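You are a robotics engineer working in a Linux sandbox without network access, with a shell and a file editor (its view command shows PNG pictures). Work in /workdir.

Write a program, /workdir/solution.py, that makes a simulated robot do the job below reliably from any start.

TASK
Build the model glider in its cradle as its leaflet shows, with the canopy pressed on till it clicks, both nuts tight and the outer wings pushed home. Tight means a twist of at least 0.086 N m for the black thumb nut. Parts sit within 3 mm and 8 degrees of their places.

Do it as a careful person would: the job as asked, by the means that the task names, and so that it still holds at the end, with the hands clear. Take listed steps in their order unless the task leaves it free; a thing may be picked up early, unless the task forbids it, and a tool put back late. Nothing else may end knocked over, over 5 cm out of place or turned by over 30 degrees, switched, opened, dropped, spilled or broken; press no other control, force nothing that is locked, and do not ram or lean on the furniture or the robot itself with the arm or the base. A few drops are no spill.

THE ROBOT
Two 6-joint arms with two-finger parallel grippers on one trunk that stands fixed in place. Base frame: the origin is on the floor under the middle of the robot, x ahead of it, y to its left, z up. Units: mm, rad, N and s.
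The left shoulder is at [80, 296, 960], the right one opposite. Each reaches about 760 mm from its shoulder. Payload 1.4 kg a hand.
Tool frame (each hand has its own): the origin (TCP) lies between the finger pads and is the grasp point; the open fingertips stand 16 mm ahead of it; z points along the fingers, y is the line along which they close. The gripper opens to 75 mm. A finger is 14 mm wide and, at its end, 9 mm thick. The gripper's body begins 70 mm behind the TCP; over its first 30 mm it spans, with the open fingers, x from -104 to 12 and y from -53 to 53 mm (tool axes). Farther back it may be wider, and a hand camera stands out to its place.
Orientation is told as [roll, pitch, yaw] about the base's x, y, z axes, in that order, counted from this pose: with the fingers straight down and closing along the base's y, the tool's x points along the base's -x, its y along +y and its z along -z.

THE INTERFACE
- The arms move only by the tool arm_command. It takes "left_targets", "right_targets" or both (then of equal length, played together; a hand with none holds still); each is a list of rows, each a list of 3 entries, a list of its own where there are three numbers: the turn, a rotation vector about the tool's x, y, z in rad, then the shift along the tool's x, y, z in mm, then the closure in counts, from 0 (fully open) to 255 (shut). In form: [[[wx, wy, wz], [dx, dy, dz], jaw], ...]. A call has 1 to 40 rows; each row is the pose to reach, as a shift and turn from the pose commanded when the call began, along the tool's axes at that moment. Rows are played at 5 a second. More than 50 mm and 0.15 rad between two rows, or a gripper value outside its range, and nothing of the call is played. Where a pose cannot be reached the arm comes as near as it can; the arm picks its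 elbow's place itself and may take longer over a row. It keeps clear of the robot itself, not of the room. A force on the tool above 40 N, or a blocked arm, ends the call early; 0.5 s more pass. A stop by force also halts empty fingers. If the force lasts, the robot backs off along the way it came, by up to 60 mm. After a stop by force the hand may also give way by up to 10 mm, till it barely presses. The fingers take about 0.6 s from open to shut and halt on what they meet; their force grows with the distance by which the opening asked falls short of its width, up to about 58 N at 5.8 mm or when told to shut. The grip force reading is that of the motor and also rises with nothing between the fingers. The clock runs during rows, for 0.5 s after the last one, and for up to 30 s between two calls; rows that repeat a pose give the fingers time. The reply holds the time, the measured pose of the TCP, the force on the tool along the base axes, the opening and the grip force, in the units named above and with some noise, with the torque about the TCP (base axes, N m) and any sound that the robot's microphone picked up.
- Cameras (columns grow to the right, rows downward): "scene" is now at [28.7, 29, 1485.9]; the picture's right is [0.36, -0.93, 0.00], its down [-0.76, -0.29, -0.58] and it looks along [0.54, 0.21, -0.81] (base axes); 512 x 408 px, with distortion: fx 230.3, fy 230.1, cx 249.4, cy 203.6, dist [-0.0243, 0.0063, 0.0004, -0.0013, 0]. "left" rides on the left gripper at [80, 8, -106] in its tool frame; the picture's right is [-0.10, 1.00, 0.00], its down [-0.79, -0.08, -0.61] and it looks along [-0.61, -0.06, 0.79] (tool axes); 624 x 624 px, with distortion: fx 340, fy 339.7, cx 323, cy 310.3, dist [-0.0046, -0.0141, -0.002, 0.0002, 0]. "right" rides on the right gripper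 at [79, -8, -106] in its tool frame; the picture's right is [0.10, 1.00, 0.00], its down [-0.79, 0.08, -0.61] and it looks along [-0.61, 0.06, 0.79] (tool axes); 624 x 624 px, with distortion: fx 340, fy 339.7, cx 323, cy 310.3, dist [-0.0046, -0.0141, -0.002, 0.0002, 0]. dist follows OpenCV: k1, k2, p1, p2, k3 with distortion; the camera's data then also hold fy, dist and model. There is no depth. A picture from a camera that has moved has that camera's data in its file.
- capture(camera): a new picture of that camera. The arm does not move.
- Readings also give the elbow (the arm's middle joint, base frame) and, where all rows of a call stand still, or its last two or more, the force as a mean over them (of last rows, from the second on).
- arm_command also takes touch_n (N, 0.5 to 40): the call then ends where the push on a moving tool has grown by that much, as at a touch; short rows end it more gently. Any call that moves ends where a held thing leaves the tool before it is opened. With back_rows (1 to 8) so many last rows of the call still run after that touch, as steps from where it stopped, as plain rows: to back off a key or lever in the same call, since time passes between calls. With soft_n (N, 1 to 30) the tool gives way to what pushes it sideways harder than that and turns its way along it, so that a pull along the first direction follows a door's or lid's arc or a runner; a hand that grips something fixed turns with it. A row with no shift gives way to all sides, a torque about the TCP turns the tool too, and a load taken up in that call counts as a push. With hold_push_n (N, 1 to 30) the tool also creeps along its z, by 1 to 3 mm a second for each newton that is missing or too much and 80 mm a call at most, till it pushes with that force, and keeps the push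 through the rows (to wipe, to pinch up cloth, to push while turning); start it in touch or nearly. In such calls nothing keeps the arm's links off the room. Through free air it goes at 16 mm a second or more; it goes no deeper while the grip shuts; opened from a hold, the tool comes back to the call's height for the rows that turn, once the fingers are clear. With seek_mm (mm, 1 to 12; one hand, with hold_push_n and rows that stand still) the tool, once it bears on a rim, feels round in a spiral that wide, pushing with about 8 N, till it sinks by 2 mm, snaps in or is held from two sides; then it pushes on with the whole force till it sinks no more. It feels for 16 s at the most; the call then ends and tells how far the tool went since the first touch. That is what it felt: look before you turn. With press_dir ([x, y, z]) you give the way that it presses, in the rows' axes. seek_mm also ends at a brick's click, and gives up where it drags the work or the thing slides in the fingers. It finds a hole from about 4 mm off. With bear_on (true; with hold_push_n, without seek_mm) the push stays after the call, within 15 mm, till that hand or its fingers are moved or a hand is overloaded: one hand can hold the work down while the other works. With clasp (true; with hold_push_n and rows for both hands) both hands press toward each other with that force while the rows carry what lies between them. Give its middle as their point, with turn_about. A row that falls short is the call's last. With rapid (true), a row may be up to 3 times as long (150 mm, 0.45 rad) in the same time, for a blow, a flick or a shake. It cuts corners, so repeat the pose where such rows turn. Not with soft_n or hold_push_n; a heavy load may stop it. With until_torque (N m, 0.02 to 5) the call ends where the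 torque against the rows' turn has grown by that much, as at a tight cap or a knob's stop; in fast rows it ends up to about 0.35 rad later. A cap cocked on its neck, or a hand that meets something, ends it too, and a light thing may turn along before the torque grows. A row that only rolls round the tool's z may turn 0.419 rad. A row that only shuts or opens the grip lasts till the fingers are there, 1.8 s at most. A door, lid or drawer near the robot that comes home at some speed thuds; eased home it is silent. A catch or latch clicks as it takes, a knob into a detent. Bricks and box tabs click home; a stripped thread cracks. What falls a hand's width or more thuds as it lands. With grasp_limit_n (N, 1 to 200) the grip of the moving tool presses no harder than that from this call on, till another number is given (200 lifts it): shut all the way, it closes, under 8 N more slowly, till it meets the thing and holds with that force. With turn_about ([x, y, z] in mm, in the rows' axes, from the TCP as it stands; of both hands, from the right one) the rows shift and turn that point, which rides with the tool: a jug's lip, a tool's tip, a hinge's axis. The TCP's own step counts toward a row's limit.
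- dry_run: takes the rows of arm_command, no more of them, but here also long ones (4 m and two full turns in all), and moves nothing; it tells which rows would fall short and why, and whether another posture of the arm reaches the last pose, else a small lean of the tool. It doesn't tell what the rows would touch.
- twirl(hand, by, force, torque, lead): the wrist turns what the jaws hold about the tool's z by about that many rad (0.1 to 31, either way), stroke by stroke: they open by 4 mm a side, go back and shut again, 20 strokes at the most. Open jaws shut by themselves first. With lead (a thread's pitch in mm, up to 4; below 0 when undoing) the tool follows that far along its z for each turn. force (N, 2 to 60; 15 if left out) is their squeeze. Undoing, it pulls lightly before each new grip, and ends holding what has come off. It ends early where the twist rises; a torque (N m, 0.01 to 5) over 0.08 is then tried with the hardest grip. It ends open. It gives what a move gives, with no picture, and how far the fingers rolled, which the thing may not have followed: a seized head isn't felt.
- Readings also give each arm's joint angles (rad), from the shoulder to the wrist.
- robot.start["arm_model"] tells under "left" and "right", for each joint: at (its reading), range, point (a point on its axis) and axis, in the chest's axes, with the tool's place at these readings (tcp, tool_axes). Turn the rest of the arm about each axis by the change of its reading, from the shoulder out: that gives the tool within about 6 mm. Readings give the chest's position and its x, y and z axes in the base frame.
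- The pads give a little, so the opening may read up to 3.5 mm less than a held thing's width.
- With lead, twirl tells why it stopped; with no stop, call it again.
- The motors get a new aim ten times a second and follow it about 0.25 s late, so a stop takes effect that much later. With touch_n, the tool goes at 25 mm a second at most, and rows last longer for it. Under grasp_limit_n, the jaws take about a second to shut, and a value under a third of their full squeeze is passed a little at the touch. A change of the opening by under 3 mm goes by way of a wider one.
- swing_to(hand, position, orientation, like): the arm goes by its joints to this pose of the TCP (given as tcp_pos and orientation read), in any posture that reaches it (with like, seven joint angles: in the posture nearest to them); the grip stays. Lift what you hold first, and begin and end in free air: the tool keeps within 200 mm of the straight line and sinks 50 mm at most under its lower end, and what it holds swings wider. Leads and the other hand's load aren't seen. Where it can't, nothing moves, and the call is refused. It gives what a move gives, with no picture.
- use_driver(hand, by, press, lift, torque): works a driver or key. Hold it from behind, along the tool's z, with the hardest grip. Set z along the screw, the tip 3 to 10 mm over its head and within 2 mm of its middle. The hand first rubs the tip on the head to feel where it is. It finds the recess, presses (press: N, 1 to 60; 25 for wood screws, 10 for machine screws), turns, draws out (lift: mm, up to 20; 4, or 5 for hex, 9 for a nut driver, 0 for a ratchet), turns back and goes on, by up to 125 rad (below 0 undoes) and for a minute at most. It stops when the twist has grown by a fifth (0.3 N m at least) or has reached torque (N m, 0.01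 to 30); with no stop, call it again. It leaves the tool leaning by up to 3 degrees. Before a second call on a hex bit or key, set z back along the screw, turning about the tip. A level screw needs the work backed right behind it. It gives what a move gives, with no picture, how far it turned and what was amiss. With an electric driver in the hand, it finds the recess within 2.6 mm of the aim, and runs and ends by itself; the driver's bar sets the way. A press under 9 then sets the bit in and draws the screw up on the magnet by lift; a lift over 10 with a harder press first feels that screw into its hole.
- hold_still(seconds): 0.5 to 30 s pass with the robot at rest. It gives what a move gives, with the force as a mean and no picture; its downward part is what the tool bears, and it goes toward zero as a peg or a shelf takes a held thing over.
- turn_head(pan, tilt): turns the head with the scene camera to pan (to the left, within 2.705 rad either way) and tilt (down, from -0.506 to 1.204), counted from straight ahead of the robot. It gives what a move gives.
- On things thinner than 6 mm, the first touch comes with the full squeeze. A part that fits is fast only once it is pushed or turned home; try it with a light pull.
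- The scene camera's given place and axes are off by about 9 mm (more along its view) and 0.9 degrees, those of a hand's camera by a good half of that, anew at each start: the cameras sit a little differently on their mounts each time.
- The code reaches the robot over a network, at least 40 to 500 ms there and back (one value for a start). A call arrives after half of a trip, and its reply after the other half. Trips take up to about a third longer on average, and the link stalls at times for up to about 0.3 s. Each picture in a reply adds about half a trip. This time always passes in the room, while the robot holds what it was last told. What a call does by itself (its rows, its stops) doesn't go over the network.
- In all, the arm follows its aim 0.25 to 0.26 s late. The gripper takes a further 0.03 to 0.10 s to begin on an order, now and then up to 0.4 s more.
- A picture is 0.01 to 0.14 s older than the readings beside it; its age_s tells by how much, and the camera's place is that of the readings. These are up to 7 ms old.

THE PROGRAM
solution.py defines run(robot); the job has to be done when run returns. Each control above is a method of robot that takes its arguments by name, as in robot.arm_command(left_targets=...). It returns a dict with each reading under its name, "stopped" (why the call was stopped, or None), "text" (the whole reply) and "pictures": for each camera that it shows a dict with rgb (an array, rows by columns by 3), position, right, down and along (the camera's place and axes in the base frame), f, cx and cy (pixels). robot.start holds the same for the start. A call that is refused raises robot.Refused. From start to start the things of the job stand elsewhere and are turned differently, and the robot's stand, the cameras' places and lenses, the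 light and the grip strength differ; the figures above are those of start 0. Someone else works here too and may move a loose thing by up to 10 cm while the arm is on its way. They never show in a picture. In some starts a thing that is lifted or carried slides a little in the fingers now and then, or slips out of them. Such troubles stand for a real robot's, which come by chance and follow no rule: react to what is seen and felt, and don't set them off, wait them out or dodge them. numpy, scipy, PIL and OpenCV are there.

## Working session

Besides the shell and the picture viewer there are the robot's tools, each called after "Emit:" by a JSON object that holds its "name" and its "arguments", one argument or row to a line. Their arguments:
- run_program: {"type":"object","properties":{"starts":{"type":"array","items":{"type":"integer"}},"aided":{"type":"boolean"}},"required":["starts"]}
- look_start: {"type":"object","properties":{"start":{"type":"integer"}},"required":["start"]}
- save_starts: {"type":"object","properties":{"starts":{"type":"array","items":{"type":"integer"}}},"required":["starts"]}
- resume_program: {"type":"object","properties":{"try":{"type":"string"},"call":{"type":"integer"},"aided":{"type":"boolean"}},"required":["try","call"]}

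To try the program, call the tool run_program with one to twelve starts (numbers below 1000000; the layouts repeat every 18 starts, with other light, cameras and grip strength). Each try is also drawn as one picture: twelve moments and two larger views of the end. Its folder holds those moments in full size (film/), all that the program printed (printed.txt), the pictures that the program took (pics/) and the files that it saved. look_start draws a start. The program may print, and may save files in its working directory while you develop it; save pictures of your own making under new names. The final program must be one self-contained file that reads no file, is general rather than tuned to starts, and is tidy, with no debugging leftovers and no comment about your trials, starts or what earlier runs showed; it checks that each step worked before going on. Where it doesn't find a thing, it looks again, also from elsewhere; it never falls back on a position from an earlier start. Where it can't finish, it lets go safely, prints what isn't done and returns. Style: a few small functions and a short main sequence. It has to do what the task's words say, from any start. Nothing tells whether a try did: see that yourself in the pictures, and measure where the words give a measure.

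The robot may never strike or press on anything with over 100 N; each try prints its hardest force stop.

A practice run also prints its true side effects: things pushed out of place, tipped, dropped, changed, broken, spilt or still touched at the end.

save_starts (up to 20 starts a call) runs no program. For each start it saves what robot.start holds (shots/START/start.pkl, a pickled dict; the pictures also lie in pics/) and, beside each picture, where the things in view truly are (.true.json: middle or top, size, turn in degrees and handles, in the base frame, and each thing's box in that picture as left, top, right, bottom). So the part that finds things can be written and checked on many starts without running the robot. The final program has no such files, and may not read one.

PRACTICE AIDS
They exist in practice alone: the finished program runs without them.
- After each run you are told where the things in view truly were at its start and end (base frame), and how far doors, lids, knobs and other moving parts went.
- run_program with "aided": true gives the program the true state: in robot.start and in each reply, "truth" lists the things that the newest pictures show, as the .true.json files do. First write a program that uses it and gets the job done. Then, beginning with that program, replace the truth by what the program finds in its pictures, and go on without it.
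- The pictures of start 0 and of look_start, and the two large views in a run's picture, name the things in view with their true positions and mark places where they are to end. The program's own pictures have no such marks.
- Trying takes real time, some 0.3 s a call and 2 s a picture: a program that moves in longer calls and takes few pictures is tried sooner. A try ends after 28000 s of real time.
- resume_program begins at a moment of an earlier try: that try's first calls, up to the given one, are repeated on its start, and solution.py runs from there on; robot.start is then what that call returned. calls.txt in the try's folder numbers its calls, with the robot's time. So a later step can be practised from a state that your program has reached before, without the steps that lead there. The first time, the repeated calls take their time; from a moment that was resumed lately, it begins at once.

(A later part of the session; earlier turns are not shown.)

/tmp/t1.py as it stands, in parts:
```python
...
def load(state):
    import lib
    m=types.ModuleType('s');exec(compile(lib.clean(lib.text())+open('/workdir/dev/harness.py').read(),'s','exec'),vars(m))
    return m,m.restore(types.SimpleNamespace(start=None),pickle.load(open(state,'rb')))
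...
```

```bash
cd /workdir && cat src/45_parts.py src/50_bench.py src/55_plan.py src/60_skills.py
```

```text
# ---------------------------------------------------------------- the parts, how to hold them and where they go

Grip = namedtuple('Grip', 'tool width cost')
ACROSS, ALONG, AROUND = np.radians([0, 180]), np.radians([90, 270]), np.radians(np.arange(0, 360, 15))
LIFT = [(0, 0, height) for height in (0, 15, 45)]


def grips(shape, spots, yaws, leans):
    """Poses of the tool in a part's frame, at all tilts about the line of closing. A spot gives
    the pads' x and y, the height of the fingertips, and a cost. A lean slants the line of closing."""
    found = []
    for (x, y, floor, cost), yaw, lean, tilt in product(spots, yaws, np.radians(leans), np.radians(np.arange(-45, 66, 5))):
        height = floor + 5 * np.cos(tilt) + 6 * abs(np.sin(tilt))
        tool = pose((x, y, height), ry(-lean) @ rz(yaw) @ ry(-tilt) @ DOWN) @ pose((0, 0, -11))
        side, across, depth = apply(inv(tool), shape.probes).T
        held = across[(abs(side) < 6) & (depth < 16) & (depth > -15)]
        found.append(Grip(tool @ pose((0, (held.min() + held.max()) / 2, 0)), np.ptp(held), cost + tilt ** 2 + 2 * lean + 10 * lean ** 2))
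    return found


class Part(Thing):
    """A part of the glider. Its seat is its place on the body that takes it, which it reaches by the way of its entry.
    Turned about the vertical by any of its turns, it looks the same. It rests on its holder, if it has one, at that height."""

    def __init__(self, name, shape, body, seat, spots, yaws=ACROSS, leans=(0,), turns=(0,), holder=None, height=0, entry=LIFT, mouth=(0, 0, 18), squeeze=30):
        super().__init__(name, shape)
        self.grips, self.turns = grips(shape, spots, yaws, leans), [pose(turn=rz(turn)) for turn in turns]
        self.body, self.seat, self.entry, self.mouth, self.squeeze = body, pose(seat), entry, mouth, squeeze
        self.holder, self.rest = holder and Thing(name + "'s holder", holder), pose((0, 0, TABLE + height))

    @property
    def goal(self):
        return (self.body.goal if self.body.parent is None and isinstance(self.body, Part) else self.body.pose) @ self.seat


def glider_parts(cradle):
    """The parts in the order of the leaflet."""
    def by_chord(rear, spans, floors, leans):
        spots = [(rear, side * y, floor, y / 100 + (floor + 3) / 8) for y, side, floor in product(spans, (1, -1), floors)]
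        return dict(spots=spots, yaws=ALONG, leans=leans, height=18)

    fuselage = Part('fuselage', fuselage_shape(), cradle, (4.6, 0, 29.8), [(20, 0, 13, 0), (-5, 0, 13, 0.5), (-25, 0, 13, 1)], holder=trestle_shape(), height=16, mouth=(0, 0, 13), squeeze=200)
    centre = Part('wing centre', centre_shape(), fuselage, (29.5, 0, 45.7), holder=rack_shape(-41, 130, 50, 30), mouth=(0, 0, 21), squeeze=200, **by_chord(28, (20, 40), (-3,), (0, 6, 12)))
    parts = [fuselage,
             Part('battery', battery_shape(), fuselage, (-34.65, 0, 14.5), [(0, 0, 16.5, 0)], turns=ACROSS),
             Part('weight', weight_shape(), fuselage, (-68.6, 0, 14.5), [(0, 0, 16.5, 0)], AROUND, turns=AROUND),
             Part('canopy', canopy_shape(), fuselage, (-50, 0, 29.8), [(8, 0, 2.5, 0)]),
             Part('tailplane', tailplane_shape(), fuselage, (182.25, 0, 31.5), holder=rack_shape(-128, 43, 50, 30), mouth=(0, 0, 17), squeeze=200, **by_chord(21, (15, 42, 56), (-3, 0.5), (0, 7, 13, 19, 24))),
             centre,
             Part('wing nut', nut_shape(), fuselage, (19.3, 0, 55.7), [(0, 0, 2.5, 0)], AROUND, turns=AROUND, mouth=(0, 0, 11)),
             Part('tail nut', nut_shape(), fuselage, (175.05, 0, 37.3), [(0, 0, 2.5, 0)], AROUND, turns=AROUND, mouth=(0, 0, 11)),
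             Part('fin', fin_shape(), fuselage, (216.9, 0, 31.5), [(8, 0, 22, 0), (13, 0, 35, 0.2)], holder=stand_shape(), height=20),
             Part('pod', pod_shape(), fuselage, (74.1, 0, 33.7), [(-1, 0, 42, 0)])]
    for colour, side in (('green', 1), ('red', -1)):
        holder = Shape([('wood', box(-30, 30, side * y0, side * y1, -18, top)) for y0, y1, top in ((13, 133, -12), (19, 27, 0), (119, 127, 0))])
        parts.append(Part(colour + ' wing', wing_shape(colour, side), centre, (0, side * 44.4, 0), [(28, side * y, -4, 0) for y in (50, 70, 90)], ALONG,
                          holder=holder, height=18, entry=[(0, side * out, up) for out, up in ((0, 0), (0, 20), (32, 0), (32, 30))]))
    return {part.name: part for part in parts}


def fixtures(cradle):
    """What the hands keep clear of besides the parts: the leaflet, the other kits on the table, and the robot's trunk."""
    blocks = {'leaflet': apply(pose((227, 0, 0), ry(0.64)), box(0, 60, -135, 255, 0, 340)), 'other kits': box(-130, 300, 480, 800, 0, 55)}
    found = [Thing(name, Shape([('white', block)]), cradle.pose) for name, block in blocks.items()]
    return [*found, Thing('trunk', Shape([('black', box(-200, 115, -380, 380, 600, 1060))]), pose())]
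# ---------------------------------------------------------------- the bench: what is where, and ways between

SURE = 0.62
SIGHT = np.array([-0.22, 0, 0.975])


def gaps(bodies, obstacles, most):
    """How near shapes at poses come to the table and to each obstacle."""
    found = np.full(1 + len(obstacles), float(most))
    for shape, where in bodies:
        found[0] = min(found[0], apply(where, shape.corners)[:, 2].min() - TABLE)
        for k, thing in enumerate(obstacles, 1):
            between = inv(thing.pose) @ where
            if thing.shape.gap(apply(between, shape.middle)[None], shape.radius + most) < shape.radius + most:
                found[k] = min(found[k], thing.shape.gap(apply(between, shape.probes), most), shape.gap(apply(inv(between), thing.shape.probes), most))
    return found


def hand_at(arm, tool, width):
    return [(arm.shape, tool)] + [(finger.shape, tool @ pose((0, side * width / 2, 0))) for side, finger in arm.fingers.items()]


def levelled(where):
    return pose(where[:3, 3], rz(heading(where)))


class Bench:
    """The robot's arms and all that is known to be on the table."""

    def __init__(self, robot):
        self.robot = robot
        self.arms = [Arm(robot, 'left', 1), Arm(robot, 'right', -1)]
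        self.cradle = Thing('cradle', cradle_shape())
        self.parts, self.fixtures = glider_parts(self.cradle), []

    @property
    def things(self):
        holders = [part.holder for part in self.parts.values() if part.holder]
        return [thing for thing in (self.cradle, *self.parts.values(), *holders) if thing.place is not None]

    def obstacles(self, *ignored):
        return [thing for thing in self.things if not any(thing.rides_on(other) for other in ignored)] + self.fixtures

    def clearance(self, arm, joints):
        tool = arm.tool(joints)
        load = [(arm.load.shape, tool @ arm.load.place)] if arm.load else []
        return gaps(hand_at(arm, tool, arm.width) + load, self.obstacles(arm), 25).min()

    def travel(self, arm, end):
        """Takes the arm to these joints by the lowest clear way, with the other arm out of it."""
        for other in self.arms:
            if other is not arm and abs(other.joints - self.parking(other)).max() > 0.1 and not other.load:
                self.travel_alone(other, self.parking(other))
        self.travel_alone(arm, end)

    def travel_alone(self, arm, end):
        if leeway(end) < 0:
            raise Trouble(f'the {arm.name} arm cannot reach that far')
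        wanted, ways = min(self.clearance(arm, arm.joints), self.clearance(arm, end)) - 2, []
        for lift in np.outer((0, 0.08, 0.16, 0.28, 0.45), (0, 1, 0, 0, 0, 0)):
            corners = [arm.joints - lift, end - lift, end] if lift.any() else [end]
            path = [joints for start, stop in pairwise([arm.joints, *corners]) for joints in steps_between(start, stop, 25)]
            ways.append((min(self.clearance(arm, joints) for joints in path), corners))
            if ways[-1][0] >= wanted:
                break
        clear, corners = max(ways, key=lambda way: way[0])
        if clear < min(wanted, 4):
            raise Trouble(f'no clear way for the {arm.name} arm')
        arm.follow(corners)

    @staticmethod
    def parking(arm):
        return np.array([arm.side * 0.9, 0.0, 1.6, 1.3, 0, 0])

    def views(self, arm, point, distance):
        """Joints at which the camera has the point in the open part of its picture, the plainest views first."""
        azimuth, found = np.arctan2(*(point - arm.shoulder[:3, 3])[1::-1]), []
        for turn, lean, tilt in product(np.radians([0, 40, -40, 80, -80]), np.radians([0, 20, -20, 40, -40]), np.radians(np.arange(-15, 61, 15))):
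            tool = pose(point, rz(azimuth + turn) @ rx(lean) @ ry(-tilt) @ DOWN) @ pose(-arm.mount[:3, 3] - distance * SIGHT)
            joints = arm.solve(tool)
            if leeway(joints) > 0.15 and tool[2, 3] > TABLE + 130 and self.clearance(arm, joints) >= 25:
                found.append((tilt ** 2 + lean ** 2 + 0.2 * turn ** 2, joints))
        return [joints for _, joints in sorted(found, key=lambda view: view[0])]

    def search(self, picture, thing, rest, sigma):
        """Looks for the thing all over a picture. Returns how sure the best find is, and its pose."""
        others, finds = [other for other in self.things if not other.rides_on(thing)], [(0, None)]
        for guess in guesses(picture, thing.shape, rest, others):
            trial = Thing(thing.name, thing.shape, guess)
            for scale in (1, 0.5):
                support = fit([picture], trial, sigma * scale, [trial, *others], pose(trial.middle, rz(heading(guess))))
            shown = picture.shows(apply(trial.pose, thing.shape.skin), others).mean()
            if shown > 0.5 and all(other.shape.gap(trial.middle[None], 3) > 2 for other in others if 'holder' not in other.name):
                finds.append((support, trial.pose))
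        return max(finds, key=lambda find: find[0])

    def find_cradle(self):
        shot = self.robot.start['pictures']['scene']
        for pan in (0, 0.4, -0.4, None):
            support, where = self.search(Picture(shot, camera_pose(shot)), self.cradle, pose((0, 0, TABLE)), spread((6, 6, 1), (0.5, 0.5, 3)))
            if support > 0.7:
                self.cradle.place = pose((*where[:2, 3], TABLE), rz(heading(where)))
                self.fixtures = fixtures(self.cradle)
                return
            if pan is None:
                raise Trouble('the cradle was not found')
            for arm in self.arms:
                self.travel_alone(arm, self.parking(arm))
            self.robot.turn_head(pan=pan, tilt=1.0)
            shot = self.robot.capture(camera='scene')['pictures']['scene']

    def calibrate(self, arm):
        """Looks at the cradle from very different postures, to learn how far the arm's readings are off."""
        home, shots = self.cradle.pose, [self.robot.start['pictures'][arm.name]]
        arm.find_fingers(shots)
        views = self.views(arm, self.cradle.middle, 290)
        visited = [views[0]]
        while len(arm.sightings) < 6:
            if len(visited) > 12:
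                raise Trouble(f'the {arm.name} camera does not make out the cradle')
            self.travel(arm, visited[-1])
            picture = arm.look()
            shots.append(picture.shot)
            finds, unsure = [], 0.5 ** len(arm.sightings)
            for guess in [home, *(guesses(picture, self.cradle.shape, pose((0, 0, TABLE)), [], 2) if unsure > 0.3 else [])]:
                trial = Thing('cradle', self.cradle.shape, guess)
                for sigma in (spread(3 + 9 * unsure, 0.5 + 2 * unsure), spread(2, 0.7)):
                    support = fit([picture], trial, sigma, [trial])
                finds.append((support, trial.pose))
            support, where = max(finds, key=lambda find: find[0])
            show(self, Thing('cradle', self.cradle.shape, where), [picture], home, support)  #dev
            if support > SURE:
                arm.sightings.append((picture.joints, inv(picture.camera) @ where))
                arm.calibrate(home)
            visited.append(max(views, key=lambda view: min(norm((view - old) * (1, 1, 1, 1, 1.5, 0.6)) for old in visited)))
        arm.find_fingers(shots)
        arm.calibrate(home)

    def spot(self, picture, part):
        """Looks for a loose part all over a picture, and notes where it is."""
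        support, where = self.search(picture, part, part.rest, spread((4, 4, 1), (0.3, 0.3, 5)))
        if support > 0.45: show(self, Thing(part.name, part.shape, where), [picture], where, support)  #dev
        if support > SURE:
            part.put(where, None)
            if part.holder:
                part.holder.place = where
        return support > SURE

    def survey(self, wanted):
        """Looks over the table, from one place after another, until the parts are found."""
        for part in wanted:
            part.parent = part.place = None
        spots = [(80, -170), (80, 140), (60, 330), (60, -300), (0, 0), (190, 280), (190, -200), (-50, 230), (-50, -180)]
        for choice, (x, y) in product((0, 4), spots):
            point = apply(self.cradle.pose, (x, y, 0))
            arm = self.arms[int(point[1] < 0)]
            for view in self.views(arm, point, 330)[choice:choice + 1]:
                self.travel(arm, view)
                picture = arm.look()
                wanted = [part for part in wanted if not self.spot(picture, part)]
            if not wanted:
                return
        raise Trouble('not found: ' + ', '.join(part.name for part in wanted))
# ---------------------------------------------------------------- choosing arm and grip

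Plan = namedtuple('Plan', 'cost arm grip goal')
ROOM = 8  # by this much the jaws stand wider than what they are to take


def strain(arm, tools, way):
    """For poses of the tool, a cost for how near the joints come to their limits."""
    least = np.min([leeway(arm.solve_roughly(pose(shift) @ tools)) for shift in way], axis=0)
    return np.where(least > 0.04, 0.1 / np.maximum(least, 0.04), np.inf)


def crowding(arm, tool, width, way, obstacles):
    """A cost for how near the hand comes to things on its way."""
    nearest = 10
    for shift in way:
        nearest = np.minimum(nearest, gaps(hand_at(arm, pose(shift) @ tool, width + ROOM), obstacles, 10))
        if nearest.min() < 0.8:
            return np.inf
    return ((10 - nearest) ** 2).sum() / 100


def best_plan(arms, part, start, goal, entry, obstacles):
    """The best arm and grip with which the part can be taken at the start and brought to the goal, or None."""
    def room(arm, grip, where, way):
        key = tuple((where @ grip.tool).round(1).flat)
        if key not in known:
            near = [thing for thing in obstacles if thing.shape.gap(apply(inv(thing.pose), (where @ grip.tool)[None, :3, 3]), 220) < 220]
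            known[key] = crowding(arm, where @ grip.tool, grip.width, way, [Thing(part.name, part.shape, where), *near])
        return known[key]

    tools, ends = np.array([grip.tool for grip in part.grips]), goal @ np.array(part.turns)
    costs = np.array([strain(arm, start @ tools, LIFT) + strain(arm, ends[:, None] @ tools, entry) for arm in arms]) + [grip.cost for grip in part.grips]
    known, best = {}, Plan(np.inf, None, None, None)
    for a, e, g in zip(*np.unravel_index(np.argsort(costs, axis=None), costs.shape)):
        arm, grip, cost = arms[a], part.grips[g], costs[a, e, g]
        if cost >= best.cost or (best.arm and len(known) > 100):
            break
        cost += room(arm, grip, start, LIFT)
        if cost < best.cost and cost + room(arm, grip, ends[e], entry) < best.cost:
            best = Plan(cost + room(arm, grip, ends[e], entry), arm, grip, ends[e])
    return best if best.arm else None


def when_due(bench, part):
    """The obstacles as they will stand when it is the part's turn."""
    parts = list(bench.parts.values())
    earlier = [other for other in parts[:parts.index(part)] if other.parent is None]
    return bench.obstacles(part, *earlier) + [Thing(other.name, other.shape, other.goal) for other in earlier]


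def stopovers(bench, part):
    """Poses at which the part can be set down, to be taken anew."""
    if part.name == 'fin':
        return [part.holder.pose @ pose(SPARE_SLOT)]
    others, spots = bench.obstacles(part) + when_due(bench, part), []
    for x, y in product(range(-60, 141, 20), range(-260, 381, 20)):
        spot = pose(apply(bench.cradle.pose, (x, y, 0)))
        room = min(other.shape.distance(apply(inv(other.pose), spot[None, :3, 3] + (0, 0, 10)))[0] for other in others)
        if abs(y) > 100 and room > part.shape.radius + 12:
            spots.append((abs(spot[0, 3] - 400) + abs(spot[1, 3] - 200) / 2 - 3 * min(room, 80), spot))
    chosen = []
    for _, spot in sorted(spots, key=lambda item: item[0]):
        if len(chosen) < 3 and all(separation(spot, other) > 70 for other in chosen):
            chosen.append(spot)
    return [spot @ pose(turn=rz(yaw)) for spot, yaw in product(chosen, np.radians([0, 45, -45, 90, -90]))] if part.holder is None else []


def plan_stopover(bench, part):
    """If the part cannot go to its seat well from where it is: a plan that takes it to a better place."""
    later = when_due(bench, part)
    direct = best_plan(bench.arms, part, part.pose, part.goal, part.entry, later)
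    best, least = None, direct.cost - 1.5 if direct else np.inf
    for stopover in stopovers(bench, part):
        if least < 2.3:
            break
        first = best_plan(bench.arms, part, part.pose, stopover, LIFT, bench.obstacles(part))
        second = first and first.cost < least and best_plan(bench.arms, part, stopover, part.goal, part.entry, later)
        if second and max(first.cost, second.cost) < least:
            best, least = first, max(first.cost, second.cost)
    return best


def plan_strokes(bench, nut):
    """The arm, and poses of the tool in the seated nut's frame, for the longest clockwise stroke that is within reach and clear."""
    obstacles, runs = bench.obstacles(nut), []
    turns = np.array([pose(turn=rz(angle)) for angle in np.arange(2.6, -2.6, -0.1)])
    for arm, grip in product(bench.arms, nut.grips):
        if abs(heading(grip.tool[:3, :3] @ DOWN)) < 0.01 and grip.tool[2, 0] < 0.01:
            tools = nut.goal @ turns @ grip.tool
            costs = strain(arm, tools, LIFT[:2])
            costs = [cost + crowding(arm, tool, grip.width, LIFT[:1], obstacles) if cost < 2 else np.inf for tool, cost in zip(tools, costs)]
            for first, count in product(range(len(turns)), range(6, 25)):
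                if first + count <= len(turns):
                    runs.append((grip.cost + max(costs[first:first + count]) + 60 / count, arm, turns[first:first + count] @ grip.tool))
    cost, arm, stroke = min(runs, key=lambda run: run[0])
    if cost == np.inf:
        raise Trouble(f'the {nut.name} cannot be turned')
    return arm, stroke
# ---------------------------------------------------------------- taking and placing

def refit(bench, thing, pictures, sigma, pivot=None):
    """Fits the thing to the pictures, if they bear it out."""
    before = thing.pose
    support = fit(pictures, thing, sigma, bench.things, pivot)
    show(bench, thing, pictures, before, support)  #dev
    if support < 0.45:
        thing.put(before, thing.parent)
    return support >= 0.45


def check_loose(bench, part, pictures, shift, turn):
    """Notes just where a loose part lies, as this arm sees it."""
    part.place = pose((*part.pose[:2, 3], 0), rz(heading(part.pose))) @ part.rest
    if not refit(bench, part, pictures, spread((shift, shift, 1.5), (0.3, 0.3, turn))):
        raise Trouble(f'the {part.name} is not where it was')
    if part.holder and separation(part.holder.pose, part.pose) < 30:
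        part.holder.place = part.pose


def check_body(bench, body, pictures, near):
    """Notes just where the cradle or the glider stands, as this arm sees it around a point."""
    if not refit(bench, body, pictures, spread(2, (0.4, 0.3, 0.4)), pose(near, body.pose[:3, :3])):
        raise Trouble(f'the {body.name} is not where it was')


def check_held(bench, arm, picture):
    """Notes just how the part sits in the fingers."""
    pivot = arm.pose @ pose((0, 0, 10))
    if not refit(bench, arm.load, [picture], spread((1.5, 0.5, 1.0), (0.7, 2, 0.7)), pivot):
        raise Trouble(f'the {arm.load.name} is not in the fingers')
    picture.cover([arm.load])


def glide(arm, goal, stride=8, within=0.5):
    """Goes straight to the goal in short moves, each of which makes up for the last."""
    start = arm.pose
    step = to_step(inv(start) @ goal)
    for share in np.linspace(0, 1, int(norm(step[:3]) / stride) + 2)[1:]:
        arm.line_to(start @ from_step(share * step), 15)
        note('glide', arm, start @ from_step(share * step))  #dev
    arm.settle(goal, within)
    note('settled', arm, goal)  #dev


def take(bench, part, arm, grip):
    """Takes the part from where it lies, and lifts it."""
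    if not arm.load:
        arm.open_to(75)
    bench.travel(arm, arm.solve(raised(part.pose @ grip.tool, 50)))
    pictures = [arm.look()]
    check_loose(bench, part, pictures, 4, 4)
    arm.open_to(grip.width + ROOM + 4)
    glide(arm, raised(part.pose @ grip.tool, 18), 15, 1.0)
    pictures.append(arm.look())
    check_loose(bench, part, pictures, 1.5, 1.5)
    arm.open_to(grip.width + ROOM)
    glide(arm, part.pose @ grip.tool, 6)
    arm.open_to(0, grasp_limit_n=part.squeeze)
    note('shut', arm, part.pose @ grip.tool)  #dev
    if not -4.5 < arm.width - grip.width < 2:
        raise Trouble(f'the fingers missed the {part.name}')
    off_centre = apply(inv(arm.pose), (part.pose @ grip.tool)[:3, 3])[1]
    part.put(pose(-off_centre * arm.pose[:3, 1]) @ part.pose, arm)
    arm.load = part
    glide(arm, raised(arm.pose, 14), 5, 2)
    arm.line_to(raised(arm.pose, 30), 10)
    check_held(bench, arm, arm.look())


def bring(bench, arm, body, seat):
    """Brings the held part to just before its seat on the body."""
    part, pictures = arm.load, []
    root = bench.parts['fuselage'] if body.name == 'wing centre' else body
    mouth = np.array(part.mouth)
    bench.travel(arm, arm.solve(pose(mouth + (0, 0, 35)) @ body.pose @ seat @ inv(part.place)))
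    for height in (12, 0):
        pictures.append(arm.look())
        check_held(bench, arm, pictures[-1])
        check_body(bench, root, pictures, (body.pose @ seat)[:3, 3])
        glide(arm, pose(mouth + (0, 0, height)) @ body.pose @ seat @ inv(part.place), 12, 0.4 if height == 0 else 1)


def let_go(bench, arm, body):
    part = arm.load
    part.put(part.pose, body)
    arm.load = None
    arm.open_to(arm.width + 3 + ROOM, grasp_limit_n=200)
    note('open', arm)  #dev
    glide(arm, raised(arm.pose, 16), 8, 2)
    arm.line_to(raised(arm.pose, 25), 12)
    arm.open_to(75)


def pressure(arm, way):
    """By how many mm the command lies beyond the fingers. Each is worth about a newton, the first three apart."""
    return (forward(arm.aim) - forward(arm.joints))[:3, 3] @ way


def advance(arm, goal, way, until, press=6):
    """Goes along the way toward the goal in short steps, until that far from it or held up. Returns how far it is."""
    while (left := (goal - arm.pose)[:3, 3] @ way) > until and pressure(arm, way) < press:
        arm.line_to(pose(-way * (left - 2)) @ goal, 15)
        note('adv %.1f' % left, arm, goal)  #dev
    return left


def wiggle(arm, way, radius, turns=2):
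    """Moves the command round the way in a spiral, out and in again."""
    share = np.linspace(0, 1, 10 * turns + 1)[1:]
    size, angle = radius * np.minimum(1, 2.5 * np.minimum(share, 1 - share)), 2 * np.pi * turns * share
    across = np.cross(way, (1, 0, 0))
    shifts = np.outer(size * np.cos(angle), (1, 0, 0)) + np.outer(size * np.sin(angle), across)
    arm.play([inverse(pose(shift) @ forward(arm.aim)) for shift in shifts])


def shove(arm, way, distance):
    """Moves the command along the way, and frees it of any pull to the side."""
    command = pose(way * pressure(arm, way)) @ forward(arm.joints)
    arm.play([inverse(pose(way * shift) @ command) for shift in np.linspace(0, distance, int(abs(distance) / 2) + 2)[1:]])


def insert(arm, goal, way, depth):
    """Leads the held part into its seat, which is that deep. Where it bears on the rim, feels round for the opening."""
    left = advance(arm, goal, way, depth - 4)
    for radius in (3, 4, 5.5):
        if left < depth - 3:
            break
        wiggle(arm, way, radius)
        note('wiggle', arm, goal)  #dev
        left = advance(arm, goal, way, depth - 4)
    return left
```

```bash
cd /workdir && for f in dev/build.py dev/harness.py dev/lib.py dev/x4.py dev/x_survey.py dev/p1.py dev/truth.py dev/off.py dev/logs.py dev/fits.py; do echo "#### $f"; cat $f; done
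```

```text
#### dev/build.py
"""build.py final | build.py EXPERIMENT.py [state.pkl]"""
import sys,re,base64,pickle; sys.path.insert(0,'/workdir/dev')
import lib
t=lib.clean(lib.text())
if sys.argv[1]=='final':
    t=''.join(l for l in t.splitlines(True) if not l.rstrip().endswith('#dev'))
else:
    st=open(sys.argv[2],'rb').read() if len(sys.argv)>2 else None
    if len(sys.argv)>3: d=pickle.loads(st);d['call']=int(sys.argv[3]);st=pickle.dumps(d)
    t+='\n\n'+open('/workdir/dev/harness.py').read()+'\nSTATE=%r\n'%(st and base64.b64encode(st))+open(sys.argv[1]).read()
    if st: print('resume at call',pickle.loads(st)['call'])
compile(t,'s','exec');open('/workdir/solution.py','w').write(t)
#### dev/harness.py
# ---- development harness (appended by dev/build.py)
import pickle, traceback, time, base64
LOG, TEXT, PICS, CALLS = [], [], [], [0]
def fmt(v, n=1): return '[' + ' '.join('%.*f' % (n, x) for x in v) + ']'
def say(*a, loud=False):
    s = '%d ' % CALLS[0] + ' '.join(map(str, a)); TEXT.append(s)
    if loud: print(s)
def note(tag, arm, goal=None):
    s = ''
    if goal is not None:
        s = 'err %s rot %s' % (fmt(arm.pose[:3, 3] - goal[:3, 3]), fmt(np.degrees(Rotation.from_matrix(arm.pose[:3, :3] @ goal[:3, :3].T).as_rotvec())))
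    say(tag, arm.name[0], 'z%.1f' % arm.pose[2, 3], s, 'lag', fmt((forward(arm.aim) - forward(arm.joints))[:3, 3]), 'F', fmt(arm.force, 0), 'T', fmt(arm.torque, 2), 'dj', fmt((arm.aim - arm.joints) * 1000, 0), 'w%.1f' % arm.width)
def show(bench, thing, pictures, before, support):
    p = pictures[-1]; now = thing.pose; c = thing.shape.middle
    say('FIT', thing.name, 'q%.2f' % support, 'at', fmt(now[:3, 3]), fmt(np.degrees(Rotation.from_matrix(now[:3, :3]).as_rotvec())), 'moved', fmt(apply(now, c) - apply(before, c)), fmt(np.degrees(Rotation.from_matrix(now[:3, :3] @ before[:3, :3].T).as_rotvec())))
    scene = [t for t in bench.things if t.name != thing.name] + [thing]
    uv = [trace(p, t, scene)[1] for t in scene if t.rides_on(thing)]
    PICS.append(dict(call=p.shot['call'], at=CALLS[0], name=thing.name, uv=np.vstack(uv).astype('f4'), q=support, camera=p.camera, pose=now, before=before, joints=getattr(p, 'joints', None), free=np.packbits(p.free), scene={t.name: t.pose for t in scene}))
class Recorder:
    def __init__(s, robot): s.r, s.start, s.Refused = robot, robot.start, robot.Refused
    def __getattr__(s, name):
        def call(**kw):
            rep = getattr(s.r, name)(**kw); CALLS[0] += 1
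            for p in rep.get('pictures', {}).values(): p['call'] = CALLS[0]
            LOG.append(dict(n=CALLS[0], name=name, kw=kw, rep={k: v for k, v in rep.items() if k not in ('pictures', 'arm_model')}, pics={c: {k: v for k, v in p.items() if k != 'rgb'} for c, p in rep.get('pictures', {}).items()}))
            odd = [l for l in rep['text'].split('\n') if not re.match(r'time|left_|right_|chest|head pan|taken|(left|right) joints allow|truth', l)]
            if odd or rep.get('stopped'): say('  >>', name, rep.get('stopped'), '|', ' '.join(odd)[:400])
            return rep
        return call
def snapshot(bench, tag):
    things = {t.name: (t.place, t.parent.name if t.parent else None) for t in bench.things}
    arms = {a.name: {k: v for k, v in vars(a).items() if isinstance(v, (np.ndarray, int, float)) or k == 'sightings'} for a in bench.arms}
    pickle.dump(dict(things=things, arms=arms, call=CALLS[0]), open('state_%s.pkl' % tag.replace(' ', '_'), 'wb')); say('STATE', tag, 't=%.0f cpu=%.0f' % (time.time() - T0, time.process_time()), loud=True)
def restore(robot, state):
    start = robot.start
    robot.start = dict(BLANK); bench = Bench(robot); robot.start = start
    every = {t.name: t for t in [bench.cradle, *bench.arms, *bench.parts.values(), *[p.holder for p in bench.parts.values() if p.holder]]}
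    for a in bench.arms:
        vars(a).update(state['arms'][a.name])
        for side, finger in a.fingers.items(): finger.place = pose((0, side * a.width / 2, 0))
    for n, (place, parent) in state['things'].items():
        every[n].place, every[n].parent = place, every.get(parent)
        if parent in ('left', 'right'): every[parent].load = every[n]
    bench.fixtures = fixtures(bench.cradle); CALLS[0] = state['call']
    return bench
BLANK = {h + k: v for h in ('left', 'right') for k, v in (('_orientation', [0, 0, 0]), ('_tcp_pos', [350, 0, 980]), ('_width', 75), ('_ft_torque', [0, 0, 0]), ('_wrist_force', [0, 0, 0]))}
BLANK['pictures'] = {h: dict(position=[0, 0, 0], right=[1, 0, 0], down=[0, 1, 0], along=[0, 0, 1]) for h in ('left', 'right')}
def run(robot):
    global T0
    T0 = time.time(); robot = Recorder(robot)
    for p in robot.start.get('pictures', {}).values(): p['call'] = 0
    try:
        experiment(restore(robot, pickle.loads(base64.b64decode(STATE))) if STATE else Bench(robot))
    except Exception:
        say(traceback.format_exc()[-900:], loud=True)
    finally:
        open('notes.txt', 'w').write('\n'.join(TEXT) + '\n'); pickle.dump(dict(log=LOG, fits=PICS), open('log.pkl', 'wb'))
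#### dev/lib.py
"""loads src/*.py into one namespace; ~numbers in the models are parameters"""
import glob,re,numpy as np,types
def text(files=None):
    return '\n\n'.join(open(f).read() for f in sorted(glob.glob('/workdir/src/*.py')) if files is None or int(f.split('/')[-1][:2])<=files).replace('~~','@@')
def clean(t): return re.sub(r'~(-?\d)',r'\1',t)
def load(files=None):
    m=types.ModuleType('sol');m.note=m.show=m.say=m.snapshot=lambda *a,**k:None;exec(compile(clean(text(files)),'sol.py','exec'),vars(m));return m
def shot(d):
    import cv2
    K=d['K'];return dict(rgb=cv2.imread(d['file'])[...,::-1].copy(),f=K[0,0],fy=K[1,1],cx=K[0,2],cy=K[1,2],dist=d['dist'])
def overlay(L,p,things,scene,scale=3,crop=None,pad=10,flip=True):
    import cv2
    im=cv2.resize(p.rgb.astype('u1'),None,fx=scale,fy=scale,interpolation=cv2.INTER_CUBIC);U=[np.zeros((0,2))]
    for t in things:
        uv=L.trace(p,t,scene)[1];U.append(uv)
        for u in np.rint((uv+.5)*scale-.5).astype(int): im[u[1],u[0]]=(255,0,255);im[u[1]-1,u[0]]=(255,255,255)
    U=np.vstack(U)
    if crop is None: crop=[*np.clip(U.min(0)-pad,0,600),*np.clip(U.max(0)+pad,20,624)] if len(U) else [0,0,624,624]
    im=im[int(crop[1]*scale):int(crop[3]*scale),int(crop[0]*scale):int(crop[2]*scale)]
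    return im[::-1,::-1].copy() if flip else im
#### dev/x4.py
way = np.array([0, 0, -1.])
def place(bench, name, depth, engaged=3):
    part = bench.parts[name]
    plan = best_plan(bench.arms, part, part.pose, part.goal, part.entry, bench.obstacles(part)); arm = plan.arm
    seat = inv(part.body.pose) @ plan.goal
    take(bench, part, arm, plan.grip)
    bring(bench, arm, part.body, seat)
    goal = part.body.pose @ seat @ inv(part.place)
    left = insert(arm, goal, way, depth) if 'nut' not in name else advance(arm, goal, way, 3)
    say('left', left, loud=True)
    if 'nut' not in name: assert left < depth - 3
    if 'nut' not in name: shove(arm, way, min(left, depth - 3) + 4 - pressure(arm, way)); note('shoved', arm, goal)
    let_go(bench, arm, part.body)
    if 'nut' not in name: part.place = seat
    p = arm.look()
    check_body(bench, bench.parts['fuselage'], [p], part.pose[:3, 3])
    snapshot(bench, name)
def screw(bench, name, forces):
    nut = bench.parts[name]
    arm, stroke = plan_strokes(bench, nut); say('stroke', arm.name, len(stroke), fmt(to_step(stroke[0])), loud=True)
    bench.travel(arm, arm.solve(raised(nut.goal @ stroke[0], 40)))
    pictures = [arm.look()]
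    check_body(bench, bench.parts['fuselage'], pictures, nut.goal[:3, 3])
    arm.open_to(30)
    glide(arm, raised(nut.goal @ stroke[0], 2), 10, 1)
    turned, sweep = 0, 0.1 * (len(stroke) - 1)
    arc = nut.goal @ stroke
    while forces:
        force, limit = forces[0]
        arm.open_to(0, grasp_limit_n=force); note('shut %d' % force, arm, arc[0])
        before = heading(arm.pose[:3, :3] @ DOWN)
        rep = arm.play([arm.solve(raised(t, -2)) for t in [*arc[1:], arc[-1]]], 40 if turned < 31 else 17, until_torque=limit)
        turned += (before - heading(arm.pose[:3, :3] @ DOWN)) % 6.283; note('turned %.2f' % (turned / 6.283), arm, arc[-1])
        if rep['stopped'] or turned > 7 * 6.283: forces = forces[1:]
        arm.open_to(27, grasp_limit_n=200)
        at = np.argmin([separation(t, arm.pose) for t in arc])
        arm.play([arm.solve(raised(t, 2)) for t in [*arc[at:0:-3], arc[0], arc[0]]], 110); note('back', arm, arc[0])
        arm.settle(raised(arc[0], 0.5), 1.5, 1)
    glide(arm, raised(arm.pose, 30), 15, 3); arm.open_to(75); arm.look()
    snapshot(bench, name + ' tight')
def experiment(bench):
    bench.parts['canopy'].place = bench.parts['canopy'].seat
    place(bench, 'wing centre', 17.6)
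    place(bench, 'wing nut', 10)
    screw(bench, 'wing nut', [(35, 0.1), (35, 0.1), (35, 0.1), (35, 0.15), (200, 0.15), (200, 0.2), (200, 0.3), (200, 0.4), (200, 0.6)])
    for arm in bench.arms: bench.travel(arm, bench.parking(arm))
#### dev/x_survey.py
def experiment(bench):
    bench.find_cradle()
    for arm in bench.arms: arm.renew_aim()
    for arm in bench.arms:
        bench.calibrate(arm); say(arm.name, 'mount', fmt(to_step(inv(arm.rated_mount) @ arm.mount) * [1,1,1,57,57,57]), 'errors', fmt(arm.errors[:3]), fmt(arm.errors[3:17] * 1000), fmt(arm.errors[17:] * [1,1,1,57,57,57]))
        for j, s in arm.sightings: say('  res', fmt(to_step(inv(bench.cradle.pose) @ arm.tool(j) @ arm.mount @ s) * [1,1,1,57,57,57], 2))
    snapshot(bench, 'calibrated')
    bench.survey(list(bench.parts.values()))
    snapshot(bench, 'surveyed')
#### dev/p1.py
import sys,time,pickle; sys.path.insert(0,'/workdir/dev')
import lib,truth,numpy as np,types
L=lib.load(55);CR=pickle.load(open('/workdir/dev/cr.pkl','rb'))
MAP={'fuselage':'fuselage','battery':'battery','weight':'weight','canopy':'canopy','tailplane':'tailplane','wing centre':'centre','wing nut':'nut','tail nut':'nut2','fin':'fin','pod':'pod','green wing':'green','red wing':'red'}
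def bench(s):
    B=L.Bench(types.SimpleNamespace(start=pickle.load(open(f'/workdir/shots/{s}/start.pkl','rb'))));T=truth.layout(s)
    c=CR[s][:2,3];B.cradle.place=L.pose([round((c[0]-6)/50)*50+4,round((c[1]+65)/50)*50-65,740]);B.fixtures=L.fixtures(B.cradle)
    for k,v in MAP.items():
        p=B.parts[k];p.place=T[v].copy();p.place[2,3]=p.rest[2,3]
        if p.holder: p.holder.place=p.place
    return B
def desc(P,part):
    if not P: return 'NONE'
    T=P.goal@P.grip.tool;G=P.grip.tool;lean=np.arcsin(abs(G[2,1]))
    return '%s%.1f t%.0f'%(P.arm.name[0],P.cost,np.degrees(np.arcsin(-G[2,0]/np.cos(lean))))+(' @%.0f l%.0f'%(L.apply(G,[0,0,11])[1],np.degrees(lean)) if part.name in('tailplane','wing centre') else '')
if __name__=='__main__':
  for s in eval(sys.argv[1]):
    B=bench(s);o=[];t0=time.time()
    for k,p in B.parts.items():
        P=L.plan_stopover(B,p)
        if P: o.append('*%s>(%d,%d,%d) %s'%(k[:6],*P.goal[:2,3],np.degrees(L.heading(P.goal)),desc(P,p)));p.place=P.goal
    t1=time.time()
    for k,p in B.parts.items():
        P=L.best_plan(B.arms,p,p.pose,p.goal,p.entry,B.obstacles(p))
        if not P or P.cost>2.8 or k in('tailplane',): o.append(k[:6]+':'+desc(P,p))
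        p.put(p.goal,p.body)
    print(s,'%.0f+%.0fs'%(t1-t0,time.time()-t1),' | '.join(o),flush=True)
#### dev/truth.py
"""true poses (my part frames) from truth lists"""
import json,numpy as np
from kin import *
from scipy.spatial.transform import Rotation as Rot
NAMES={'white fuselage':('fuselage',(-58.0,0,0),9),'brass nose weight':('weight',(0,0,0),0),'yellow flight battery':('battery',(0,0,0),0),'white wing centre':('centre',(0,0,0),0),'orange tailplane':('tailplane',(0,0,0),0),
'grey motor pod':('pod',(-3.6,0,0),0),'blue fin':('fin',(-8.8,0,0),11),'red outer wing':('red',(0,85,0),0),'green outer wing':('green',(0,-85,0),0),'blue canopy':('canopy',(0,0,0),0),'black thumb nut':('nut',(0,0,0),0)}
def convert(things):
    out={}
    for t in things:
        a=rz(np.radians(t['yaw']+90));c=t['centre']
        if t['name'] in NAMES:
            n,off,dz=NAMES[t['name']]
            if n in out: n+='2'
            out[n]=pose([c[0],c[1],t['foot_top_z'][0]+dz],a)@pose(off)
        else: out[t['name']]=pose([c[0],c[1],t['foot_top_z'][0]],a)
    return out
def things(s): return json.load(open(f'/workdir/shots/{s}/pics/000_scene.true.json'))['things']
def layout(s): return convert(things(s))
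#### dev/off.py
import sys,pickle,types,base64; sys.path.insert(0,'/workdir/dev')
import numpy as np
def load(state):
    import lib
    m=types.ModuleType('s');exec(compile(lib.clean(lib.text())+open('/workdir/dev/harness.py').read(),'s','exec'),vars(m))
    return m,m.restore(types.SimpleNamespace(start=None),pickle.load(open(state,'rb')))
if __name__=='__main__':
    L,B=load('runs/012_start14/state_wing_centre.pkl')
    for n in('wing nut','tail nut'):
      part=B.parts[n];print(n,part.pose[:3,3].round(),part.goal[:3,3].round())
      for arm in B.arms:
        for tilt in (0,10,20,30,40,50):
            g=[g for g in part.grips if abs(L.heading(g.tool[:3,:3]@L.DOWN))<0.01 and abs(np.degrees(np.arcsin(-g.tool[2,0]))-tilt)<1][0]
            A=np.radians(np.arange(-180,180,5));T=np.array([part.goal@L.pose(turn=L.rz(a))@g.tool for a in A])
            ok=L.leeway(arm.solve_roughly(T))>0.06;ok2=L.leeway(arm.solve_roughly(L.pose((0,0,45))@T))>0.06
            pk=L.leeway(arm.solve_roughly(np.array([part.pose@L.pose(turn=L.rz(a))@g.tool for a in A])))>0.06
            print(arm.name[0],tilt,''.join('#' if b and a else '+' if a else '.' for a,b in zip(ok,ok2)),pk.sum())
#### dev/logs.py
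"""pictures and fits of dev runs"""
import sys,pickle,glob,cv2,numpy as np
sys.path.insert(0,'/workdir/dev')
import lib
from geo import save
def fits(run):
    run=glob.glob('/workdir/runs/'+run+'*')[0];D=pickle.load(open(run+'/log.pkl','rb'))
    P={int(f.split('/')[-1].split('_')[0]):f for f in glob.glob(run+'/pics/*.png')}
    shots=[l for l in D['log'] if l['pics']];files=[P[k] for k in sorted(P) if k>0][-len(shots):]
    S={l['n']:(f,list(l['pics'].values())[0]) for l,f in zip(shots,files)}
    for f in D['fits']: f['file'],f['shot']=S[f['call']]
    return D['fits']
def picture(L,f):
    p=L.Picture(dict(f['shot'],rgb=cv2.imread(f['file'])[...,::-1].copy()),f['camera']);p.free=np.unpackbits(f['free'])[:p.free.size].reshape(p.free.shape).copy();return p
def ortho(p,T,O,u,v,ur,vr,s=6,grid=10,label=''):
    A,B=np.meshgrid(np.arange(ur[0],ur[1],1/s),np.arange(vr[1],vr[0],-1/s))
    X=np.array(O)+A[...,None]*np.array(u)+B[...,None]*np.array(v)
    im=cv2.remap(p.rgb.astype('u1'),p.project(X@T[:3,:3].T+T[:3,3]).astype('f4'),None,cv2.INTER_CUBIC)
    for a in range(int(np.ceil(ur[0]/grid))*grid,int(ur[1]),grid):
        x=int(round((a-ur[0])*s));cv2.putText(im,str(a),(x-10,im.shape[0]-4),0,0.38,(0,255,255))
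        for b in range(int(np.ceil(vr[0]/grid))*grid,int(vr[1]),grid): cv2.drawMarker(im,(x,int(round((vr[1]-b)*s))),(255,0,255),cv2.MARKER_CROSS,4)
    for b in range(int(np.ceil(vr[0]/grid))*grid,int(vr[1]),grid): cv2.putText(im,str(b),(0,int((vr[1]-b)*s)+4),0,0.38,(0,255,255))
    cv2.putText(im,label,(30,12),0,0.45,(255,255,0));return im
#### dev/fits.py
"""fits.py RUN FROM TO [name] [size]: overlays of the fits made in a run"""
import sys,pickle,glob,cv2,numpy as np
sys.path.insert(0,'/workdir/dev')
from geo import save
run=glob.glob('/workdir/runs/'+sys.argv[1]+'*')[0];F=pickle.load(open(run+'/log.pkl','rb'))['fits'];a,b=int(sys.argv[2]),int(sys.argv[3])
name=sys.argv[4] if len(sys.argv)>4 else '';size=int(sys.argv[5]) if len(sys.argv)>5 else 400;ims=[]
P={int(f.split('/')[-1].split('_')[0]):f for f in glob.glob(run+'/pics/*.png')}
LOG=pickle.load(open(run+'/log.pkl','rb'))['log'];order=[l['n'] for l in LOG if l['pics']];files=[P[k] for k in sorted(P) if k>0][-len(order):];FILE=dict(zip(order,files))
for f in F:
    if a<=f['at']<=b and name in f['name']:
        im=cv2.imread(FILE[f['call']])[...,::-1];uv=f['uv'] if len(f['uv']) else np.array([[0,0],[623,623.]])
        c=(uv.min(0)+uv.max(0))/2;s=size/(np.ptp(uv,axis=0).max()+40);M=np.array([[-s,0,size/2+s*c[0]],[0,-s,size/2+s*c[1]]])
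        im=cv2.warpAffine(im,M,(size,size),flags=cv2.INTER_CUBIC)
        for u in np.rint(uv@M[:,:2].T+M[:,2]).astype(int): im[u[1],u[0]]=(255,0,255);im[u[1]-1,u[0]]=(255,255,255)
        cv2.putText(im,'%d %s %.2f'%(f['at'],f['name'],f['q']),(3,14),0,.5,(255,255,0));ims.append(im)
save(ims[:16],'/tmp/m1.png',min(len(ims),1600//size))
```

```bash
cd /workdir && ls runs/017_start14 runs/017_start14/film | head -40; cat shots/3/pics/000_scene.true.json | python3 -c "
import json,sys
d=json.load(sys.stdin)
for t in d['things']: print({k:v for k,v in t.items() if k not in ('box',)})
print([k for k in d])"; ls shots/3/pics
```

```text
runs/017_start14:
calls.txt
film
film.png
log.pkl
notes.txt
pics
printed.txt
solution.py
state_wing_centre.pkl
state_wing_nut.pkl
state_wing_nut_tight.pkl

runs/017_start14/film:
00_469s.png
01_494s.png
02_520s.png
03_578s.png
04_609s.png
05_641s.png
06_677s.png
07_714s.png
08_752s.png
09_842s.png
10_887s.png
11_902s.png
{'name': 'white fuselage', 'centre': [564.0, -285.0, 783.0], 'size': [36.0, 349.0, 73.0], 'yaw': -85.0, 'tilt': 0, 'foot_top_z': [747.0, 820.0]}
{'name': 'brass nose weight', 'centre': [570.0, 287.0, 752.0], 'size': [14.0, 14.0, 24.0], 'yaw': -75.0, 'tilt': 0, 'foot_top_z': [740.0, 764.0]}
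{'name': 'yellow flight battery', 'centre': [556.0, 383.0, 752.0], 'size': [18.0, 40.0, 24.0], 'yaw': 107.0, 'tilt': 0, 'foot_top_z': [740.0, 764.0]}
{'name': 'white wing centre', 'centre': [519.0, -110.0, 763.0], 'size': [141.0, 56.0, 10.0], 'yaw': -117.0, 'tilt': 0, 'foot_top_z': [758.0, 768.0]}
{'name': 'orange tailplane', 'centre': [597.0, -149.0, 761.0], 'size': [132.0, 42.0, 6.0], 'yaw': -117.0, 'tilt': 0, 'foot_top_z': [758.0, 764.0]}
{'name': 'grey motor pod', 'centre': [463.0, 328.0, 769.0], 'size': [60.0, 51.0, 58.0], 'yaw': -110.0, 'tilt': 0, 'foot_top_z': [740.0, 798.0]}
{'name': 'blue fin', 'centre': [578.0, 112.0, 782.0], 'size': [6.0, 42.0, 67.0], 'yaw': -60.0, 'tilt': 0, 'foot_top_z': [749.0, 816.0]}
{'name': 'red outer wing', 'centre': [396.0, -117.0, 763.0], 'size': [170.0, 56.0, 10.0], 'yaw': -105.0, 'tilt': 0, 'foot_top_z': [758.0, 768.0]}
{'name': 'green outer wing', 'centre': [385.0, 185.0, 763.0], 'size': [170.0, 56.0, 10.0], 'yaw': -113.0, 'tilt': 0, 'foot_top_z': [758.0, 768.0]}
{'name': 'blue canopy', 'centre': [384.0, 375.0, 751.0], 'size': [34.0, 92.0, 22.0], 'yaw': 171.0, 'tilt': 0, 'foot_top_z': [740.0, 762.0]}
{'name': 'black thumb nut', 'centre': [670.0, 345.0, 745.0], 'size': [18.0, 17.0, 11.0], 'yaw': -67.0, 'tilt': 0, 'foot_top_z': [740.0, 751.0]}
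{'name': 'black thumb nut', 'centre': [618.0, 270.0, 745.0], 'size': [18.0, 17.0, 11.0], 'yaw': -47.0, 'tilt': 0, 'foot_top_z': [740.0, 751.0]}
{'name': "red wing's holder", 'centre': [399.0, -105.0, 749.0], 'size': [120.0, 60.0, 18.0], 'yaw': -105.0, 'tilt': 0, 'foot_top_z': [740.0, 758.0]}
{'name': 'wing jig', 'centre': [439.0, 630.0, 763.0], 'size': [374.0, 192.0, 47.0], 'yaw': -90.0, 'tilt': 0, 'foot_top_z': [740.0, 787.0]}
{'name': 'tailplane holder', 'centre': [559.0, -130.0, 749.0], 'size': [100.0, 170.0, 18.0], 'yaw': -117.0, 'tilt': 0, 'foot_top_z': [740.0, 758.0]}
{'name': "green wing's holder", 'centre': [380.0, 174.0, 749.0], 'size': [120.0, 60.0, 18.0], 'yaw': -113.0, 'tilt': 0, 'foot_top_z': [740.0, 758.0]}
['time_s', 'things']
000_left.json
000_left.png
000_left.true.json
000_right.json
000_right.png
000_right.true.json
000_scene.json
000_scene.png
000_scene.true.json
```

View /workdir/start0/pics/000_scene.png

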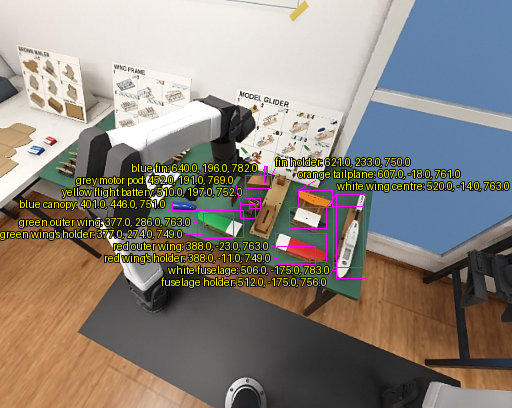

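```bash
cd /workdir && for r in 010_start14 010_start3; do echo $r; ls -la --time-style=full-iso runs/$r | awk '{print $7,$9}' | tr '\n' ' '; echo; cat runs/$r/printed.txt | head; done; grep -l "left the tool" runs/*/notes.txt runs/*/calls.txt; grep -h -B3 -A2 "left the tool" runs/*/notes.txt | cut -c1-220; tail -5 runs/011_start14/calls.txt; head -3 runs/011_start14/calls.txt; cat runs/011_start14/printed.txt
```

```text
010_start14
  12:06:51.905071085 . 13:04:49.477190937 .. 00:00:00.000000000 calls.txt 12:06:51.869071084 film 00:00:00.000000000 film.png 12:06:11.813947195 log.pkl 12:06:11.812110423 notes.txt 12:06:09.097530300 pics 12:06:11.808210514 printed.txt 12:02:01.237669266 solution.py 12:03:45.858419843 state_calibrated.pkl 12:06:11.808210514 state_surveyed.pkl 
28 STATE calibrated t=102 cpu=21
52 STATE surveyed t=248 cpu=87
010_start3
  12:05:56.769069185 . 13:04:49.477190937 .. 00:00:00.000000000 calls.txt 12:05:56.729069183 film 00:00:00.000000000 film.png 12:05:18.372735441 log.pkl 12:05:18.371245795 notes.txt 12:05:15.313775893 pics 12:05:18.366718432 printed.txt 12:02:00.436924791 solution.py 12:03:42.858953395 state_calibrated.pkl 12:05:18.366718432 state_surveyed.pkl 
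30 STATE calibrated t=99 cpu=22
51 STATE surveyed t=195 cpu=63
runs/016_start14/notes.txt
runs/017_start14/notes.txt
559 open r z823.9 err [2.2 -1.6 -1.6] rot [-0.2 0.1 0.4] lag [-2.3 1.6 -0.5] F [-0 -0 0] T [-0.01 -0.03 0.02] dj [4 -10 22 -9 1 -13] w26.5
561  s r z826.2 err [0.6 -0.4 0.2] rot [-0.1 0.2 0.2] lag [-3.6 2.0 -1.2] F [1 1 0] T [-0.02 0.02 0.01] dj [3 -13 31 -19 11 -2] w26.5
562 shut 30 r z825.4 err [0.1 -0.6 -0.0] rot [-0.1 0.2 0.4] lag [-3.1 2.3 -0.4] F [-5 -1 0] T [-0.02 -0.06 0.01] dj [3 -12 25 -16 10 -7] w16.8
563   >> arm_command stopped in row 19 (right hand): the held thing left the tool; the commanded pose is now the measured one | stopped in row 19 (right hand): the held thing left the tool; the commanded pose is now the 
563 turned 9.2 r z828.0 err [13.0 -4.5 2.5] rot [-0.5 -2.6 34.1] lag [-2.9 2.3 -0.8] F [3 3 0] T [-0.02 0.04 -0.03] dj [3 -12 25 -16 10 -7] w0.0
564 open r z826.6 err [11.1 -6.0 1.1] rot [-0.6 -2.5 34.1] lag [-1.0 3.9 0.7] F [-0 0 -1] T [-0.01 -0.01 0.00] dj [4 -3 3 -4 10 -8] w27.0
--
523 turned 6.21 r z845.5 err [2.7 -1.9 0.8] rot [-0.3 -0.5 107.3] lag [0.0 0.0 0.0] F [-0 -0 0] T [0.05 -0.10 -0.06] dj [0 0 0 0 0 0] w15.9
525 back r z845.3 err [0.5 -0.1 0.6] rot [-0.1 0.1 -0.1] lag [-0.6 0.1 1.4] F [0 -0 0] T [-0.02 0.02 -0.03] dj [1 -6 3 0 1 1] w27.0
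526 shut 200 r z845.5 err [0.2 -0.4 0.8] rot [-0.2 0.1 -0.1] lag [-0.3 0.4 1.3] F [-0 -1 -0] T [0.04 -0.01 -0.01] dj [0 -5 3 -1 2 0] w16.5
528   >> arm_command stopped in row 7 (right hand): the held thing left the tool; the commanded pose is now the measured one | stopped in row 7 (right hand): the held thing left the tool; the commanded pose is now the me
528 turned 6.58 r z846.3 err [16.0 0.2 1.6] rot [0.2 -3.8 -0.1] lag [0.0 0.0 0.0] F [1 0 0] T [0.03 0.01 -0.04] dj [0 0 0 0 0 0] w0.1
530 back r z845.9 err [-2.0 0.2 1.2] rot [0.1 0.5 -0.0] lag [1.9 -0.2 0.9] F [-1 -1 0] T [0.04 0.00 0.04] dj [-1 -1 -2 -2 -6 2] w27.0
285 465.1 s arm_command
286 466.0 s arm_command
287 467.2 s arm_command
288 468.4 s arm_command
289 468.6 s capture
1 4.3 s swing_to
2 5.1 s swing_to
3 9.1 s arm_command
52 PLAN fuselage right 1.1609952354510507
91 STATE over fuselage t=44 cpu=5
99 short by 1.1
106 rel [4.8 0.1 31.1 -0.7 0.2 -0.2]
106 STATE fuselage t=56 cpu=6
106 PLAN battery left 1.8476003345791518
146 STATE over battery t=104 cpu=9
156 short by 1.7
167 rel [-34.2 -0.4 15.0 0.2 -0.2 0.2]
167 STATE battery t=121 cpu=10
167 PLAN weight right 2.1766503056971787
213 STATE over weight t=173 cpu=14
224 short by -0.9
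232 rel [-68.1 -0.4 13.9 0.1 0.1 -59.9]
232 STATE weight t=188 cpu=15
232 PLAN canopy right 2.1009661130486954
270 STATE over canopy t=224 cpu=17
282 short by -4.7
289 rel [-48.8 0.8 25.2 -0.1 -0.5 -0.7]
289 STATE canopy t=240 cpu=18
```

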